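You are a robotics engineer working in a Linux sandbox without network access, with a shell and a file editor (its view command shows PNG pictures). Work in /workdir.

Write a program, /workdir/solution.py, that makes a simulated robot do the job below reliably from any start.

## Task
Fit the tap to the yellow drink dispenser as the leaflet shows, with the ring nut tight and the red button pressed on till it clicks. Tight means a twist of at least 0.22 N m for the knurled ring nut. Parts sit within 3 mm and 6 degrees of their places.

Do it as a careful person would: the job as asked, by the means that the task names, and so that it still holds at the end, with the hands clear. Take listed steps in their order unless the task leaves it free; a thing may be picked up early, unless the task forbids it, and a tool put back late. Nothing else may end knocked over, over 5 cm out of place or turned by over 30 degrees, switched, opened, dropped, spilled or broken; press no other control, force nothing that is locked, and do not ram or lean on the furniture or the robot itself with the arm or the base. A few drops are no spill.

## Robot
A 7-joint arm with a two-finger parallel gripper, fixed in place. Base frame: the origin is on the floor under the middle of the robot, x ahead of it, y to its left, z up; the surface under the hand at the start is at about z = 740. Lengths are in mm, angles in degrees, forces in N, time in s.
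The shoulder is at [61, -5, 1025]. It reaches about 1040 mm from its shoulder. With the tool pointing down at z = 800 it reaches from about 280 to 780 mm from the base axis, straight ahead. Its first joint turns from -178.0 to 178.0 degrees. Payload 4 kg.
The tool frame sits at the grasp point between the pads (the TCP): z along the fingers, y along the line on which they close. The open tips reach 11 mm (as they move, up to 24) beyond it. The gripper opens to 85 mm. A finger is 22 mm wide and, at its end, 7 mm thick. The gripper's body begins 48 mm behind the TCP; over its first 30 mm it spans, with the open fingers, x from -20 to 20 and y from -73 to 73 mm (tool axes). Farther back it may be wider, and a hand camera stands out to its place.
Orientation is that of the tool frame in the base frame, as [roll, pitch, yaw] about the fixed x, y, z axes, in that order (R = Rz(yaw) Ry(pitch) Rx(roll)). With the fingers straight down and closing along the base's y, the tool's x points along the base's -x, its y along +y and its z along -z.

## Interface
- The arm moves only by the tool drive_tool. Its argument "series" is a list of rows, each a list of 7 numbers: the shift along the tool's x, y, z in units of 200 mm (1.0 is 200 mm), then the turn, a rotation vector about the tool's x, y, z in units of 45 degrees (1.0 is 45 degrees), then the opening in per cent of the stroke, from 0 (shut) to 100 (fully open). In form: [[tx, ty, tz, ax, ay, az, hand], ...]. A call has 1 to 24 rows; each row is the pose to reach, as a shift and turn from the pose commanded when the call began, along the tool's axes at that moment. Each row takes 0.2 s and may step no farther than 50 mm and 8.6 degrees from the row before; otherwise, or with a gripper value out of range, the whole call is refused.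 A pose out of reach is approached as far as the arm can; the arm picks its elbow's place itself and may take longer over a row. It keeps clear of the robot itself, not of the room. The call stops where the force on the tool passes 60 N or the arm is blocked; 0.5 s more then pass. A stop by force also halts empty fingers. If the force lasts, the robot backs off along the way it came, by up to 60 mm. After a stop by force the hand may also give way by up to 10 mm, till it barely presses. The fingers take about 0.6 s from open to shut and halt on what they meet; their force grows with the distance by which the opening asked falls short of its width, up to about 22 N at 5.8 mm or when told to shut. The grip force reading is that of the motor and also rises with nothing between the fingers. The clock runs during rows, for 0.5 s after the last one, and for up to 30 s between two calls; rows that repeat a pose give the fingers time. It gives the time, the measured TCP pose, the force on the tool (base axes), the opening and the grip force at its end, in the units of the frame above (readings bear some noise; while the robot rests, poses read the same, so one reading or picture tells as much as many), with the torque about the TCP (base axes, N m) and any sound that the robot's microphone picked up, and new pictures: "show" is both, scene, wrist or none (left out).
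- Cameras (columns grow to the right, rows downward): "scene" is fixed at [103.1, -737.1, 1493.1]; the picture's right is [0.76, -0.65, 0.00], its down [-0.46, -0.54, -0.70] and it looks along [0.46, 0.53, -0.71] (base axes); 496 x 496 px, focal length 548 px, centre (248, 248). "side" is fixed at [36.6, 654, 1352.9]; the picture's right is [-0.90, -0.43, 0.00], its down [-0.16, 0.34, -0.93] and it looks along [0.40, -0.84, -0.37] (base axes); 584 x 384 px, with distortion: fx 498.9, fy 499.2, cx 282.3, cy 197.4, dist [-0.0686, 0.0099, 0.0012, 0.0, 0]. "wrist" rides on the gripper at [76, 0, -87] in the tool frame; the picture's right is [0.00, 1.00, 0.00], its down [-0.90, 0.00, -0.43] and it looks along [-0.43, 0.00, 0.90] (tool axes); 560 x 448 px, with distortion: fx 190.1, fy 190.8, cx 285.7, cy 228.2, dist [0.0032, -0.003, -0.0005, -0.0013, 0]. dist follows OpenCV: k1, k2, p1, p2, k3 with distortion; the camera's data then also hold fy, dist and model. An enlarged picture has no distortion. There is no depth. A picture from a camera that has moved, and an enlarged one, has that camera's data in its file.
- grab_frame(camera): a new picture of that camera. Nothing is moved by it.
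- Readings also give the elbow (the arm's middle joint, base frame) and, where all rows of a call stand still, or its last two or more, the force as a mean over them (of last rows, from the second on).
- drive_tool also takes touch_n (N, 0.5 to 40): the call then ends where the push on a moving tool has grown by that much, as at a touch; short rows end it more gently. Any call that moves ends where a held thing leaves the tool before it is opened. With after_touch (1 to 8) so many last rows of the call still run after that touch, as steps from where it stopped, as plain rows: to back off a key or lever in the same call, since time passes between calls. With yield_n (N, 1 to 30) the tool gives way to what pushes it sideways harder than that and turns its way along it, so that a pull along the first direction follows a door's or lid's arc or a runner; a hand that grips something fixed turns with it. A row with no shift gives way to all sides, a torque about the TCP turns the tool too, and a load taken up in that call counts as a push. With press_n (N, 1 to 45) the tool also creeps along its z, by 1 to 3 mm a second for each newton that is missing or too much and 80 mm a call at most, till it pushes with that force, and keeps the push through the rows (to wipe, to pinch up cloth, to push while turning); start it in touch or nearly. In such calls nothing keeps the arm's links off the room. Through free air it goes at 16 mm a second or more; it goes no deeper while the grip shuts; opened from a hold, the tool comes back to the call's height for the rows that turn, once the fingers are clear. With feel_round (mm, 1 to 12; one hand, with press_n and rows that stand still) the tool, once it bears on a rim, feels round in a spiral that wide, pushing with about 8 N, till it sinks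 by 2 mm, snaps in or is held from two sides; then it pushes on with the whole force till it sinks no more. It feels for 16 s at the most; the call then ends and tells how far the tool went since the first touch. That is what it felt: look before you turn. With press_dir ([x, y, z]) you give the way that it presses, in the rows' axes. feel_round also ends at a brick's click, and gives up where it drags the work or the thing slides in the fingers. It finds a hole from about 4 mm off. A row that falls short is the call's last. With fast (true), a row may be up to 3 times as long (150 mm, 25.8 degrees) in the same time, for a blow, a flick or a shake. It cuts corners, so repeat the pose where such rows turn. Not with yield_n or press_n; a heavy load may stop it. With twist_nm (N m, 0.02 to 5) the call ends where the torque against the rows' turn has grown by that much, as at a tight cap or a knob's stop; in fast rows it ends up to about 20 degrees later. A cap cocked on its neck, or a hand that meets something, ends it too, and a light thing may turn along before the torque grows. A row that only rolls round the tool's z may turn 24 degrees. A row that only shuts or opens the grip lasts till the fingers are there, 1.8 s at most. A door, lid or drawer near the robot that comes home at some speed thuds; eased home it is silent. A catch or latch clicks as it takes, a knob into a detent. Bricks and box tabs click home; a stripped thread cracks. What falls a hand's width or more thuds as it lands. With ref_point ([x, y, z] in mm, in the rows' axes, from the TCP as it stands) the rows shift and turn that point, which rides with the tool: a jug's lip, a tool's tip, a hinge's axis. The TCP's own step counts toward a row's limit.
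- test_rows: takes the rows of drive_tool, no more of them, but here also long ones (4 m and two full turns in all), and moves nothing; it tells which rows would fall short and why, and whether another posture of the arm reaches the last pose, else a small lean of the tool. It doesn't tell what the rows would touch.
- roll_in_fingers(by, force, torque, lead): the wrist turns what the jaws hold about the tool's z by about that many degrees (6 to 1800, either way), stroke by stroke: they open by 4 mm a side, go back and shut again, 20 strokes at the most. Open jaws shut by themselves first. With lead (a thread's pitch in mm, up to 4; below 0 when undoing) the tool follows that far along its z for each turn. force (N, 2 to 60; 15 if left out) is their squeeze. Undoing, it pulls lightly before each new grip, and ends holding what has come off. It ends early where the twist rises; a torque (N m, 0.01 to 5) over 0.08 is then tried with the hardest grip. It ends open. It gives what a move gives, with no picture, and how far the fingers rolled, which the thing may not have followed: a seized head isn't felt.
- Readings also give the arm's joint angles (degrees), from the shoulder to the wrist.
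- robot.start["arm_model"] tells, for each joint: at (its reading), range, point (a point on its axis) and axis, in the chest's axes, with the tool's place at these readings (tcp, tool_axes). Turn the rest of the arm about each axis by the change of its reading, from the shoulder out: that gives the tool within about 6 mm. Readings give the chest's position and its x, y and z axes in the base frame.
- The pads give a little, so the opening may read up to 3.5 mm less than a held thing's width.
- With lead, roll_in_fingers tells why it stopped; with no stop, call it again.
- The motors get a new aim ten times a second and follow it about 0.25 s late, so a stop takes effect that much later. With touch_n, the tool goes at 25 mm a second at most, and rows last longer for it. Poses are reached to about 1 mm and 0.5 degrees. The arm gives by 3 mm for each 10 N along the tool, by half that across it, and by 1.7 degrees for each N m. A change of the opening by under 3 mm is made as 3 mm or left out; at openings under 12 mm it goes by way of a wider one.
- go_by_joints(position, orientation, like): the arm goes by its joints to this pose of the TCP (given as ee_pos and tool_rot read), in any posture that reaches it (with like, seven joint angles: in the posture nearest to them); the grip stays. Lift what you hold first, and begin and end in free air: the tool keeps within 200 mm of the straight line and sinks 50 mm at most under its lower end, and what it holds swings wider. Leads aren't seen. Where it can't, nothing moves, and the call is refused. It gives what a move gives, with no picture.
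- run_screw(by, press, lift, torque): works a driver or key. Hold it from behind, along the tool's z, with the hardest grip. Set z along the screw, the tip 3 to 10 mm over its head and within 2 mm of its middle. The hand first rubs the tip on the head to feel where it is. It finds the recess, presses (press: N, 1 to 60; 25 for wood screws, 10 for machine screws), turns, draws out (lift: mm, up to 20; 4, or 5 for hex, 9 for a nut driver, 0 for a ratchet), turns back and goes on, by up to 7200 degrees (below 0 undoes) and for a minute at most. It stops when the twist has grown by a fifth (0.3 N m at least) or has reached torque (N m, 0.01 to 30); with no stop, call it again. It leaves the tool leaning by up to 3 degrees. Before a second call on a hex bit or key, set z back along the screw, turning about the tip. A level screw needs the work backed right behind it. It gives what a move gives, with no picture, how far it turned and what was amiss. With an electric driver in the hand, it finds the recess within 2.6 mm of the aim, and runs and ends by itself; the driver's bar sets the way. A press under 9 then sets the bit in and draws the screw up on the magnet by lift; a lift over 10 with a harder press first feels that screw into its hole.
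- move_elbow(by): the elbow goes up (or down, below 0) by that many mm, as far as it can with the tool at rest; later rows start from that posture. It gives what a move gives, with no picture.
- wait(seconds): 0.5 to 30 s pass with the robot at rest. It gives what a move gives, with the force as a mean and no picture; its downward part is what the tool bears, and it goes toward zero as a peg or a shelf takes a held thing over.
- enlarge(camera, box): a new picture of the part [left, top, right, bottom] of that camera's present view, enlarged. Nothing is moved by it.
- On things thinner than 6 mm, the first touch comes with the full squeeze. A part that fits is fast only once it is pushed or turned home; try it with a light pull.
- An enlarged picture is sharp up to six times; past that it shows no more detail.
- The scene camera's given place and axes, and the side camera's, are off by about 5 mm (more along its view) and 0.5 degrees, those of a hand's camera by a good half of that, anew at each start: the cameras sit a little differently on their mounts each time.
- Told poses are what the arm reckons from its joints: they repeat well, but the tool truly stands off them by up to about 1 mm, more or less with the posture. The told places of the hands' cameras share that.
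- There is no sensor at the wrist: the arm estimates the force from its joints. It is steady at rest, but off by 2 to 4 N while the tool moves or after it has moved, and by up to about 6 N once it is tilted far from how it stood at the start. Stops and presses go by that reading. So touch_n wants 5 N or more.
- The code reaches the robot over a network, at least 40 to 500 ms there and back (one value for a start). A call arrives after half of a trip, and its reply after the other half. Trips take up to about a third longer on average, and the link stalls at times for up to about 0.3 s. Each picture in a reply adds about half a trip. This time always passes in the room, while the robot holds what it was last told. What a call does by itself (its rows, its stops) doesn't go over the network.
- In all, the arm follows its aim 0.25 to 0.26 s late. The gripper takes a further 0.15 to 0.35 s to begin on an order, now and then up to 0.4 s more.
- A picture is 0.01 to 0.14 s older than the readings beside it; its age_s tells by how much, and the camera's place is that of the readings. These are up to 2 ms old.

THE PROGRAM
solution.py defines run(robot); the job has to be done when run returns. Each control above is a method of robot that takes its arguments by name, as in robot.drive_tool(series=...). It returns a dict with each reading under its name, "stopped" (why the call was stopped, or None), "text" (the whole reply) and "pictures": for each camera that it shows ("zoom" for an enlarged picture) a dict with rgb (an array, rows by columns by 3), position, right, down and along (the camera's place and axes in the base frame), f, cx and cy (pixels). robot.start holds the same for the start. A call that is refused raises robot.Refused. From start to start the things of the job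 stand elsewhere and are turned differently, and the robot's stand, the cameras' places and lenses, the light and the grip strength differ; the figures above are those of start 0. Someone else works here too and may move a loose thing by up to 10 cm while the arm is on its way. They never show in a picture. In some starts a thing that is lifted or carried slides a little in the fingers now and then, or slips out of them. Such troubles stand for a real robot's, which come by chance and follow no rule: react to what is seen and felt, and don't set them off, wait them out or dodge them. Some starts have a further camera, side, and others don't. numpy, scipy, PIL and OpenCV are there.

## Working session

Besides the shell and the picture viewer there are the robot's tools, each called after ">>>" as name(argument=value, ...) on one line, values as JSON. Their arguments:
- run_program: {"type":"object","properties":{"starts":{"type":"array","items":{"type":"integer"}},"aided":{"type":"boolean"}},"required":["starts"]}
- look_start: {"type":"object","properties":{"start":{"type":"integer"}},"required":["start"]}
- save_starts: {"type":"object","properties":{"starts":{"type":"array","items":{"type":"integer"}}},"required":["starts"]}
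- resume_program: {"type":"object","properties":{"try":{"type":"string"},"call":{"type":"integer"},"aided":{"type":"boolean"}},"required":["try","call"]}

Start 0 reads:
t: 0.0
ee_pos: [452.7, -78.4, 1131.8]
tool_rot: [179.9, 0.0, -179.9]
wrist_force: [0.0, 0.0, 0.0]
ft_torque: [0.0, 0.0, 0.0]
gripper_width: 85.2
grasp_force: 0.1
joint angles: [15.3, 12.6, 35.4, 78.3, -7.3, 91.4, -160.6]
elbow: [153.9, 19.0, 1435.0]
chest position: [0.0, -0.0, 1024.8]
chest axes: [[1.0, 0.0, 0.0], [0.0, 1.0, 0.0], [0.0, 0.0, 1.0]]
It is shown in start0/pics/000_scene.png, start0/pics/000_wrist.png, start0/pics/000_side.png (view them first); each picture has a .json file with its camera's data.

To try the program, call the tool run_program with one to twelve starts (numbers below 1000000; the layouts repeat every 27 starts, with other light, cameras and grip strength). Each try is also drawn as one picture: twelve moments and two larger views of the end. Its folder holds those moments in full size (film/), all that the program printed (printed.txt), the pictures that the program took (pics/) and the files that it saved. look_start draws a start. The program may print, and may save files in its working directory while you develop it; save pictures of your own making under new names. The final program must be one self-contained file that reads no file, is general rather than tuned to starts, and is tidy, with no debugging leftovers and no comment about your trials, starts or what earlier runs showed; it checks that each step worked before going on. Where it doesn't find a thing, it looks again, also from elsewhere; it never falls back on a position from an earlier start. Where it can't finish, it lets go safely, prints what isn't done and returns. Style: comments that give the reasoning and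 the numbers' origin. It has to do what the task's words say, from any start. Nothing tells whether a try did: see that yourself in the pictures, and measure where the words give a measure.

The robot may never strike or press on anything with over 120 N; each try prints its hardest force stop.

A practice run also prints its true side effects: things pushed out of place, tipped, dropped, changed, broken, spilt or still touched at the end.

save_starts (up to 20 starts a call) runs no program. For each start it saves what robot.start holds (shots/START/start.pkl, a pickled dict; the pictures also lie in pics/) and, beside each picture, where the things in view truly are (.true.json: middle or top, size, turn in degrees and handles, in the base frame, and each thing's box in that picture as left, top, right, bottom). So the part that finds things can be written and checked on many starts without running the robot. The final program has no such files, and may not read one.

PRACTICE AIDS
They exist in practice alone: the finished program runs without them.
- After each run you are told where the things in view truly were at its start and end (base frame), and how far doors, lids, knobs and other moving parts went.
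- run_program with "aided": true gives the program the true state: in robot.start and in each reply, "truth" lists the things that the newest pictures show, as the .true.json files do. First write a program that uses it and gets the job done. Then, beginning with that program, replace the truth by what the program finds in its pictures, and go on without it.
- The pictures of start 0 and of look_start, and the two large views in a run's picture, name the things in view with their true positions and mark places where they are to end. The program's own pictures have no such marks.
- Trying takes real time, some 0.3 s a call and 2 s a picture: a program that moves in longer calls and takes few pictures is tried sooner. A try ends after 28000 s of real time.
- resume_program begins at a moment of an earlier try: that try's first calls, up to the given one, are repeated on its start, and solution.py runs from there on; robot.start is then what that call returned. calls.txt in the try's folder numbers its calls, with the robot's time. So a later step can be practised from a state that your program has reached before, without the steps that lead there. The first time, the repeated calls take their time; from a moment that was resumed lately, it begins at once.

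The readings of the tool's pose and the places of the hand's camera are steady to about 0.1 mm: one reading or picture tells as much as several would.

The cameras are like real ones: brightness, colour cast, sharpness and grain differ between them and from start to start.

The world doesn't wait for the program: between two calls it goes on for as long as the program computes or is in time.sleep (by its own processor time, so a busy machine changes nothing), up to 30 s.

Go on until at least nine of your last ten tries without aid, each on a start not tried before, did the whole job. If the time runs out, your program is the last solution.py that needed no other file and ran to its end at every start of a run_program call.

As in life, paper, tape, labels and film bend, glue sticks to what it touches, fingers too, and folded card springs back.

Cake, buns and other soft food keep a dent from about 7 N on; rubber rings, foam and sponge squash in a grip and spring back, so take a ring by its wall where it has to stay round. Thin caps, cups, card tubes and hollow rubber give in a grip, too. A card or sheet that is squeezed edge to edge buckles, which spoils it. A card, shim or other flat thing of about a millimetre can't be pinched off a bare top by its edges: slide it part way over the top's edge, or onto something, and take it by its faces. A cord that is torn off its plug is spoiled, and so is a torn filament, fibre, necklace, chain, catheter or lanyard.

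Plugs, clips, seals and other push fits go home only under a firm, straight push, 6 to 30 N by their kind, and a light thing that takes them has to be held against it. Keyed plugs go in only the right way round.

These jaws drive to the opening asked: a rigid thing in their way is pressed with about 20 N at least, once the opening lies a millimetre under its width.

```bash
cd /workdir; ls -laR . | head -50; cat start0/pics/*.json
```

```text
.:
total 16
drwxr-xr-x  4 agent agent 4096 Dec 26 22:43 .
drwxr-xr-x 22 root  root  4096 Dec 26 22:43 ..
drwxr-xr-x  2 agent agent 4096 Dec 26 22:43 pics
drwxr-xr-x  3 agent agent 4096 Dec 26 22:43 start0

./pics:
total 8
drwxr-xr-x 2 agent agent 4096 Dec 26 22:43 .
drwxr-xr-x 4 agent agent 4096 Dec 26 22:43 ..

./start0:
total 12
drwxr-xr-x 3 agent agent 4096 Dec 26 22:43 .
drwxr-xr-x 4 agent agent 4096 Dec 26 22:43 ..
drwxr-xr-x 2 agent agent 4096 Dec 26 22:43 pics

./start0/pics:
total 964
drwxr-xr-x 2 agent agent   4096 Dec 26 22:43 .
drwxr-xr-x 3 agent agent   4096 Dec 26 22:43 ..
-rw-r--r-- 1 agent agent    193 Jan  1  1970 000_scene.json
-rw-r--r-- 1 agent agent 357508 Jan  1  1970 000_scene.png
-rw-r--r-- 1 agent agent    270 Jan  1  1970 000_side.json
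-rw-r--r-- 1 agent agent 292534 Jan  1  1970 000_side.png
-rw-r--r-- 1 agent agent    272 Jan  1  1970 000_wrist.json
-rw-r--r-- 1 agent agent 307927 Jan  1  1970 000_wrist.png
{"position": [103.1, -737.1, 1493.1], "right": [0.7594, -0.6507, 0.0], "down": [-0.4626, -0.5399, -0.7032], "along": [0.4575, 0.534, -0.711], "f": 547.9, "cx": 248.0, "cy": 248.0, "age_s": 0.1}{"position": [36.6, 654.0, 1352.9], "right": [-0.9043, -0.427, 0.0], "down": [-0.1593, 0.3375, -0.9277], "along": [0.3961, -0.8389, -0.3732], "f": 498.9, "cx": 282.3, "cy": 197.4, "fy": 499.2, "dist": [-0.0686, 0.0099, 0.0012, 0.0, 0], "model": "radial", "age_s": 0.101}{"position": [375.8, -78.2, 1218.8], "right": [-0.0029, 1.0, 0.0026], "down": [0.9027, 0.0016, 0.4302], "along": [0.4302, 0.0036, -0.9027], "f": 190.1, "cx": 285.7, "cy": 228.2, "fy": 190.8, "dist": [0.0032, -0.003, -0.0005, -0.0013, 0], "model": "radial", "age_s": 0.083}
```

View /workdir/start0/pics/000_scene.png

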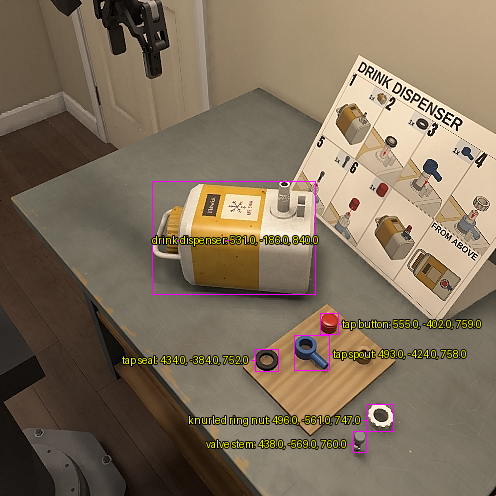

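View /workdir/start0/pics/000_wrist.png

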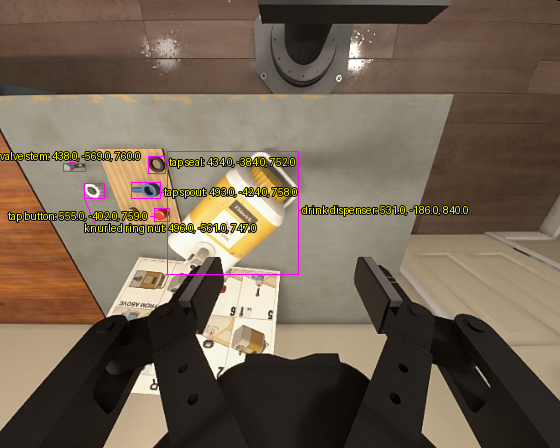

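View /workdir/start0/pics/000_side.png

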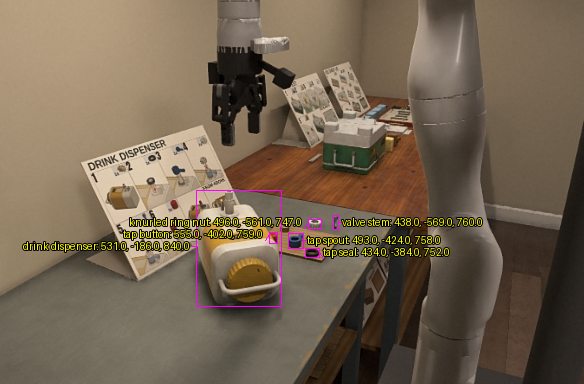

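```bash
cd /workdir; cat > solution.py <<'EOF'
import numpy as np
from PIL import Image
def run(robot):
    s = robot.start
    for k,v in s.items():
        if k!='pictures': print(k, v)
    print({k:{a:(b if a!='rgb' else b.shape) for a,b in v.items()} for k,v in s['pictures'].items()})
    boxes = dict(leaf=[290,45,496,325], l1=[320,60,410,150], l2=[360,85,450,185], l3=[410,110,496,220], l4=[300,140,390,240], l5=[350,180,440,280], l6=[400,210,496,320],
       disp=[140,150,330,310], stub=[245,160,330,245], parts=[240,295,400,460], p1=[250,305,340,395], p2=[330,385,415,470], p3=[310,305,395,390])
    for n,b in boxes.items():
        r = robot.enlarge(camera='scene', box=b)
        p = r['pictures']['zoom']
        print(n, r['text'], {a:(b if a!='rgb' else b.shape) for a,b in p.items()})
        Image.fromarray(p['rgb']).save(f'z_{n}.png')
EOF
```

```text
(no output)
```

>>> run_program(starts=[0], aided=true)

```text
start 0: the program ran to its end; ended at 8 s after 13 calls; force stops 0; side effects: none; picture: runs/001_start0/film.png
truly, at the start (base frame, mm): drink dispenser middle [531.0, -186.0, 840.0], turned -47.0 degrees; tap seal middle [434.0, -384.0, 752.0], turned 113.0 degrees; tap spout middle [493.0, -424.0, 758.0], turned -90.0 degrees; valve stem middle [438.0, -569.0, 760.0], turned -109.0 degrees; knurled ring nut middle [496.0, -561.0, 747.0], turned 153.0 degrees; tap button middle [555.0, -402.0, 759.0], turned -90.0 degrees
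truly, at the end (base frame, mm): drink dispenser middle [531.0, -186.0, 840.0], turned -47.0 degrees; tap seal middle [434.0, -384.0, 752.0], turned 113.0 degrees; tap spout middle [493.0, -424.0, 758.0], turned -90.0 degrees; valve stem middle [438.0, -569.0, 760.0], turned -109.0 degrees; knurled ring nut middle [496.0, -561.0, 747.0], turned 153.0 degrees; tap button middle [555.0, -402.0, 759.0], turned -90.0 degrees
5.7, 'age_s': 0.078, 'rgb': (496, 496, 3)}
l5 4.96 times; it has an f, cx and cy of its own {'position': array([ 103.1, -737.1, 1493.1]), 'right': array([ 0.7594, -0.6507,  0.    ]), 'down': array([-0.4626, -0.5399, -0.7032]), 'along': array([ 0.4575,  0.534 , -0.711 ]), 'f': 2717.4, 'cx': -481.1, 'cy': 337.3, 'age_s': 0.078, 'rgb': (496, 496, 3)}
l6 4.51 times; it has an f, cx and cy of its own {'position': array([ 103.1, -737.1, 1493.1]), 'right': array([ 0.7594, -0.6507,  0.    ]), 'down': array([-0.4626, -0.5399, -0.7032]), 'along': array([ 0.4575,  0.534 , -0.711 ]), 'f': 2470.4, 'cx': -622.3, 'cy': 171.3, 'age_s': 0.092, 'rgb': (496, 496, 3)}
disp 2.61 times; it has an f, cx and cy of its own {'position': array([ 103.1, -737.1, 1493.1]), 'right': array([ 0.7594, -0.6507,  0.    ]), 'down': array([-0.4626, -0.5399, -0.7032]), 'along': array([ 0.4575,  0.534 , -0.711 ]), 'f': 1430.2, 'cx': 281.9, 'cy': 295.0, 'age_s': 0.082, 'rgb': (496, 496, 3)}
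stub 5.84 times; it has an f, cx and cy of its own {'position': array([ 103.1, -737.1, 1493.1]), 'right': array([ 0.7594, -0.6507,  0.    ]), 'down': array([-0.4626, -0.5399, -0.7032]), 'along': array([ 0.4575,  0.534 , -0.711 ]), 'f': 3197.0, 'cx': 17.5, 'cy': 513.5, 'age_s': 0.093, 'rgb': (496, 496, 3)}
parts 3.01 times; it has an f, cx and cy of its own {'position': array([ 103.1, -737.1, 1493.1]), 'right': array([ 0.7594, -0.6507,  0.    ]), 'down': array([-0.4626, -0.5399, -0.7032]), 'along': array([ 0.4575,  0.534 , -0.711 ]), 'f': 1646.9, 'cx': 31.6, 'cy': -141.3, 'age_s': 0.1, 'rgb': (496, 496, 3)}
p1 5.51 times; it has an f, cx and cy of its own {'position': array([ 103.1, -737.1, 1493.1]), 'right': array([ 0.7594, -0.6507,  0.    ]), 'down': array([-0.4626, -0.5399, -0.7032]), 'along': array([ 0.4575,  0.534 , -0.711 ]), 'f': 3019.4, 'cx': -11.0, 'cy': -314.1, 'age_s': 0.1, 'rgb': (496, 496, 3)}
p2 5.84 times; it has an f, cx and cy of its own {'position': array([ 103.1, -737.1, 1493.1]), 'right': array([ 0.7594, -0.6507,  0.    ]), 'down': array([-0.4626, -0.5399, -0.7032]), 'along': array([ 0.4575,  0.534 , -0.711 ]), 'f': 3197.0, 'cx': -478.5, 'cy': -799.4, 'age_s': 0.094, 'rgb': (496, 496, 3)}
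p3 5.84 times; it has an f, cx and cy of its own {'position': array([ 103.1, -737.1, 1493.1]), 'right': array([ 0.7594, -0.6507,  0.    ]), 'down': array([-0.4626, -0.5399, -0.7032]), 'along': array([ 0.4575,  0.534 , -0.711 ]), 'f': 3197.0, 'cx': -361.8, 'cy': -332.6, 'age_s': 0.084, 'rgb': (496, 496, 3)}
```

>>> save_starts(starts=[0,1,2,3,4,5,6,7,8,9,10,11,12,13])

```text
shots/0: start.pkl, pics/000_scene.true.json, pics/000_wrist.true.json, pics/000_side.true.json
shots/1: start.pkl, pics/000_scene.true.json, pics/000_wrist.true.json, pics/000_side.true.json
shots/2: start.pkl, pics/000_scene.true.json, pics/000_wrist.true.json, pics/000_side.true.json
shots/3: start.pkl, pics/000_scene.true.json, pics/000_wrist.true.json, pics/000_side.true.json
shots/4: start.pkl, pics/000_scene.true.json, pics/000_wrist.true.json, pics/000_side.true.json
shots/5: start.pkl, pics/000_scene.true.json, pics/000_wrist.true.json, pics/000_side.true.json
shots/6: start.pkl, pics/000_scene.true.json, pics/000_wrist.true.json, pics/000_side.true.json
shots/7: start.pkl, pics/000_scene.true.json, pics/000_wrist.true.json, pics/000_side.true.json
shots/8: start.pkl, pics/000_scene.true.json, pics/000_wrist.true.json, pics/000_side.true.json
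shots/9: start.pkl, pics/000_scene.true.json, pics/000_wrist.true.json, pics/000_side.true.json
shots/10: start.pkl, pics/000_scene.true.json, pics/000_wrist.true.json, pics/000_side.true.json
shots/11: start.pkl, pics/000_scene.true.json, pics/000_wrist.true.json, pics/000_side.true.json
shots/12: start.pkl, pics/000_scene.true.json, pics/000_wrist.true.json, pics/000_side.true.json
shots/13: start.pkl, pics/000_scene.true.json, pics/000_wrist.true.json, pics/000_side.true.json
```

```bash
cd /workdir; ls runs/001_start0 runs/001_start0/*; head -c 6000 runs/001_start0/printed.txt; cat shots/0/pics/000_scene.true.json; nproc; free -g
```

```text
runs/001_start0/calls.txt
runs/001_start0/film.png
runs/001_start0/printed.txt
runs/001_start0/solution.py
runs/001_start0/z_disp.png
runs/001_start0/z_l1.png
runs/001_start0/z_l2.png
runs/001_start0/z_l3.png
runs/001_start0/z_l4.png
runs/001_start0/z_l5.png
runs/001_start0/z_l6.png
runs/001_start0/z_leaf.png
runs/001_start0/z_p1.png
runs/001_start0/z_p2.png
runs/001_start0/z_p3.png
runs/001_start0/z_parts.png
runs/001_start0/z_stub.png

runs/001_start0:
calls.txt
film
film.png
pics
printed.txt
solution.py
z_disp.png
z_l1.png
z_l2.png
z_l3.png
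z_l4.png
z_l5.png
z_l6.png
z_leaf.png
z_p1.png
z_p2.png
z_p3.png
z_parts.png
z_stub.png

runs/001_start0/film:
00_0s.png
01_0s.png
02_0s.png
03_6s.png
04_6s.png
05_6s.png
06_6s.png
07_6s.png
08_6s.png
09_8s.png
10_8s.png
11_8s.png

runs/001_start0/pics:
000_scene.json
000_scene.png
000_side.json
000_side.png
000_wrist.json
000_wrist.png
001_zoom.json
001_zoom.png
002_zoom.json
002_zoom.png
003_zoom.json
003_zoom.png
004_zoom.json
004_zoom.png
005_zoom.json
005_zoom.png
006_zoom.json
006_zoom.png
007_zoom.json
007_zoom.png
008_zoom.json
008_zoom.png
009_zoom.json
009_zoom.png
010_zoom.json
010_zoom.png
012_zoom.json
012_zoom.png
013_zoom.json
013_zoom.png
014_zoom.json
014_zoom.png
stopped None
text t: 0.0
ee_pos: [452.7, -78.4, 1131.8]
tool_rot: [179.9, 0.0, -179.9]
wrist_force: [0.0, 0.0, 0.0]
ft_torque: [0.0, 0.0, 0.0]
gripper_width: 85.2
grasp_force: 0.1
joint angles: [15.3, 12.6, 35.4, 78.3, -7.3, 91.4, -160.6]
elbow: [153.9, 19.0, 1435.0]
chest position: [0.0, -0.0, 1024.8]
chest axes: [[1.0, 0.0, 0.0], [0.0, 1.0, 0.0], [0.0, 0.0, 1.0]]
t 0.0
ee_pos [452.7, -78.4, 1131.8]
tool_rot [179.9, 0.0, -179.9]
wrist_force [0.0, 0.0, 0.0]
ft_torque [0.0, 0.0, 0.0]
gripper_width 85.2
grasp_force 0.1
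joint angles [15.3, 12.6, 35.4, 78.3, -7.3, 91.4, -160.6]
elbow [153.9, 19.0, 1435.0]
chest position [0.0, -0.0, 1024.8]
chest axes [[1.0, 0.0, 0.0], [0.0, 1.0, 0.0], [0.0, 0.0, 1.0]]
truth [{'name': 'drink dispenser', 'centre': [531.0, -186.0, 840.0], 'size': [274.0, 144.0, 200.0], 'yaw': -47.0, 'tilt': 0, 'foot_top_z': [740.0, 940.0]}, {'name': 'tap seal', 'centre': [434.0, -384.0, 752.0], 'size': [36.0, 36.0, 8.0], 'yaw': 113.0, 'tilt': 0, 'foot_top_z': [748.0, 756.0]}, {'name': 'tap spout', 'centre': [493.0, -424.0, 758.0], 'size': [62.0, 34.0, 20.0], 'yaw': -90.0, 'tilt': 0, 'foot_top_z': [748.0, 768.0]}, {'name': 'valve stem', 'centre': [438.0, -569.0, 760.0], 'size': [15.0, 15.0, 40.0], 'yaw': -109.0, 'tilt': 0, 'foot_top_z': [740.0, 780.0]}, {'name': 'knurled ring nut', 'centre': [496.0, -561.0, 747.0], 'size': [36.0, 36.0, 14.0], 'yaw': 153.0, 'tilt': 0, 'foot_top_z': [740.0, 754.0]}, {'name': 'tap button', 'centre': [555.0, -402.0, 759.0], 'size': [27.0, 27.0, 23.0], 'yaw': -90.0, 'tilt': 0, 'foot_top_z': [748.0, 771.0]}]
arm_model {'at': [15.28, 12.61, 35.42, 78.29, -7.34, 91.38, -160.62], 'range': [[-175.0, 175.0], [-126.0, 126.0], [-175.0, 175.0], [2.0, 145.0], [-175.0, 175.0], [-117.0, 117.0], [-175.0, 175.0]], 'point': [[60.0, 0.0, -128.4], [61.4, -5.2, 0.0], [107.4, 0.8, 205.3], [153.8, 18.9, 409.8], [352.6, -44.1, 414.0], [452.6, -78.9, 416.5], [452.7, -78.5, 249.0]], 'axis': [[0.0, 0.0, 1.0], [-0.2636, 0.9646, 0.0], [-0.2107, -0.0576, -0.9759], [0.3307, 0.9352, -0.1266], [-0.9435, 0.3304, -0.0239], [0.3305, 0.9438, 0.0012], [-0.0002, -0.0012, 1.0]], 'slides': [False, False, False, False, False, False, False], 'tcp': [452.7, -78.4, 107.0], 'tool_axes': [[-1.0, -0.0015, -0.0002], [-0.0015, 1.0, 0.0012], [0.0002, 0.0012, -1.0]]}
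{'scene': {'position': array([ 103.1, -737.1, 1493.1]), 'right': array([ 0.7594, -0.6507,  0.    ]), 'down': array([-0.4626, -0.5399, -0.7032]), 'along': array([ 0.4575,  0.534 , -0.711 ]), 'f': 547.9, 'cx': 248.0, 'cy': 248.0, 'age_s': 0.1, 'rgb': (496, 496, 3)}, 'wrist': {'position': array([ 375.8,  -78.2, 1218.8]), 'right': array([-0.0029,  1.    ,  0.0026]), 'down': array([0.9027, 0.0016, 0.4302]), 'along': array([ 0.4302,  0.0036, -0.9027]), 'f': 190.1, 'cx': 285.7, 'cy': 228.2, 'fy': 190.8, 'dist': array([ 0.0032, -0.003 , -0.0005, -0.0013,  0.    ]), 'model': 'radial', 'age_s': 0.083, 'rgb': (448, 560, 3)}, 'side': {'position': array([  36.6,  654. , 1352.9]), 'right': array([-0.9043, -0.427 ,  0.    ]), 'down': array([-0.1593,  0.3375, -0.9277]), 'along': array([ 0.3961, -0.8389, -0.3732]), 'f': 498.9, 'cx': 282.3, 'cy': 197.4, 'fy': 499.2, 'dist': array([-0.0686,  0.0099,  0.0012,  0.    ,  0.    ]), 'model': 'radial', 'age_s': 0.101, 'rgb': (384, 584, 3)}}
leaf 1.77 times; it has an f, cx and cy of its own {'position': array([ 103.1, -737.1, 1493.1]), 'right': array([ 0.7594, -0.6507,  0.    ]), 'down': array([-0.4626, -0.5399, -0.7032]), 'along': array([ 0.4575,  0.534 , -0.711 ]), 'f': 970.5, 'cx': 56.7, 'cy': 359.6, 'age_s': 0.07, 'rgb': (496, 496, 3)}
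l1 5.51 times; it has an f, cx and cy of its own {'position': array([ 103.1, -737.1, 1493.1]), 'right': array([ 0.7594, -0.6507,  0.    ]), 'down': array([-0.4626, -0.5399, -0.7032]), 'along': array([ 0.4575,  0.534 , -0.711 ]), 'f': 3019.4, 'cx': -396.8, 'cy': 1036.1, 'age_s': 0.08, 'rgb': (496, 496, 3)}
l2 4.96 times; it has an f, cx and cy of its own {'position': array([ 103.1, -737.1, 1493.1]), 'right': array([ 0.7594, -0.6507,  0.    ]), 'down': array([-0.4626, -0.5399, -0.7032]), 'along': array([ 0.4575,  0.534 , -0.711 ]), 'f': 2717.4, 'cx': -530.7, 'cy': 808.5, 'age_s': 0.101, 'rgb': (496, 496, 3)}
l3 4.51 times; it has an f, cx and cy of its own {'position': array([ 103.1, -737.1, 1493.1]), 'right': array([ 0.7594, -0.6507,  0.    ]), 'down': array([-0.4626, -0.5399, -0.7032]), 'along': array([ 0.4575,  0.534 , -0.711 ]), 'f': 2470.4, 'cx': -622.3, 'cy': 622.3, 'age_s': 0.084, 'rgb': (496, 496, 3)}
l4 4.96 times; it has an f, cx and cy of its own {'position': array([ 103.1, -737.1, 1493.1]), 'right': array([ 0.7594, -0.6507,  0.    ]), 'down': array([-0.4626, -0.5399, -0.7032]), 'along': array([ 0.4575,  0.534 , -0.711 ]), 'f': 2717.4, 'cx': -233.1, 'cy': 535.7, 'age_s': 0.078, 'rgb': (496, 496, 3)}
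l5 4.96 times; it has an f, cx and cy of its own {'position': array([ 103.1, -737.1, 1493.1]), 'right': array([ 0.7594, -0.6507,  0.    ]), 'down': array([-0.4626, -0.5399, -0.7032]), 'along': array([ 0.4575,  0.534 , -0.711 ]), 'f': 2717.4, 'cx': -481.1, 'cy': 337.3, 'age_s': 0.078, 'rgb': (496, 496, 3)}
l6 4.51 times; it has an f, cx and cy of its own {'position': array([ 103.1, -737.1, 1493.1]), 'right': array([ 0.7594, -0.6507,  0.    ]), 'down': array([-0.4626, -0.5399, -0.7032]), 'along': array([ 0.4575,  0.534 , -0.711 ]), 'f': 2470.4, 'cx': -622.3, 'cy': 171.3, 'age_s': 0.092, 'rgb': (496, 496, 3)}
disp 2.61 times; it has an f, cx and cy of its own {'position': array([ 103.1, -737.1, 1493.1]), 'right': array([ 0.7594, -0.6507,  0.    ]), 'down': array([-0.4626, -0.5399, -0.7032]), 'along': array([ 0.4575,  0.534 , -0.711 ]), 'f': 1430.2, 'cx': 281.9, 'cy': 295.0, 'age_s': 0.082, 'rgb': (496, 496, 3)}
stub 5.84 times; it has an f, cx and cy of its own {'position': array([ 103.1, -737.1, 1493.1]), 'right': array([ 0.7594, -0.6507,  0.    ]), 'down': array([-0.4626, -0.5399, -0.7032]), 'along': array([ 0.4575,  0.534 , -0.711 ]), 'f': 3197.0, 'cx': 17.5, 'cy': 513.5{"time_s": 0.0, "things": [{"name": "drink dispenser", "centre": [531.0, -186.0, 840.0], "size": [274.0, 144.0, 200.0], "yaw": -47.0, "tilt": 0, "foot_top_z": [740.0, 940.0], "box": [152, 181, 315, 294]}, {"name": "tap seal", "centre": [434.0, -384.0, 752.0], "size": [36.0, 36.0, 8.0], "yaw": 113.0, "tilt": 0, "foot_top_z": [748.0, 756.0], "box": [255, 349, 278, 371]}, {"name": "tap spout", "centre": [493.0, -424.0, 758.0], "size": [62.0, 34.0, 20.0], "yaw": -90.0, "tilt": 0, "foot_top_z": [748.0, 768.0], "box": [294, 335, 329, 370]}, {"name": "valve stem", "centre": [438.0, -569.0, 760.0], "size": [15.0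, 15.0, 40.0], "yaw": -109.0, "tilt": 0, "foot_top_z": [740.0, 780.0], "box": [353, 431, 366, 452]}, {"name": "knurled ring nut", "centre": [496.0, -561.0, 747.0], "size": [36.0, 36.0, 14.0], "yaw": 153.0, "tilt": 0, "foot_top_z": [740.0, 754.0], "box": [367, 404, 393, 431]}, {"name": "tap button", "centre": [555.0, -402.0, 759.0], "size": [27.0, 27.0, 23.0], "yaw": -90.0, "tilt": 0, "foot_top_z": [748.0, 771.0], "box": [320, 313, 338, 334]}]}2
               total        used        free      shared  buff/cache   available
Mem:               3           0           3           0           0           3
Swap:              0           0           0
```

```bash
cd /workdir; mkdir -p tools; cat > tools/mont.py <<'EOF'
import sys
from PIL import Image, ImageDraw
def mont(files, out, cols=3, size=None, label=True):
    ims=[Image.open(f).convert('RGB') for f in files]
    if size: ims=[i.resize((size,int(i.height*size/i.width)),Image.LANCZOS) for i in ims]
    w=max(i.width for i in ims);h=max(i.height for i in ims)
    rows=(len(ims)+cols-1)//cols
    M=Image.new('RGB',(w*cols,h*rows))
    d=ImageDraw.Draw(M)
    for k,i in enumerate(ims):
        M.paste(i,((k%cols)*w,(k//cols)*h))
        if label: d.text(((k%cols)*w+3,(k//cols)*h+3),files[k][-34:],fill=(0,255,0))
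    M.save(out)
if __name__=='__main__':
    mont(sys.argv[4:],sys.argv[1],int(sys.argv[2]),int(sys.argv[3]) or None)
EOF
R=runs/001_start0; python3 tools/mont.py /tmp/a.png 3 0 $R/z_l[1-6].png; python3 tools/mont.py /tmp/b.png 3 0 $R/z_{disp,stub,parts,p1,p2,p3}.png; python3 tools/mont.py /tmp/c.png 4 0 shots/{1,2,3,4,5,6,7,8,9,10,11,12}/pics/000_scene.png
```

```text
(no output)
```

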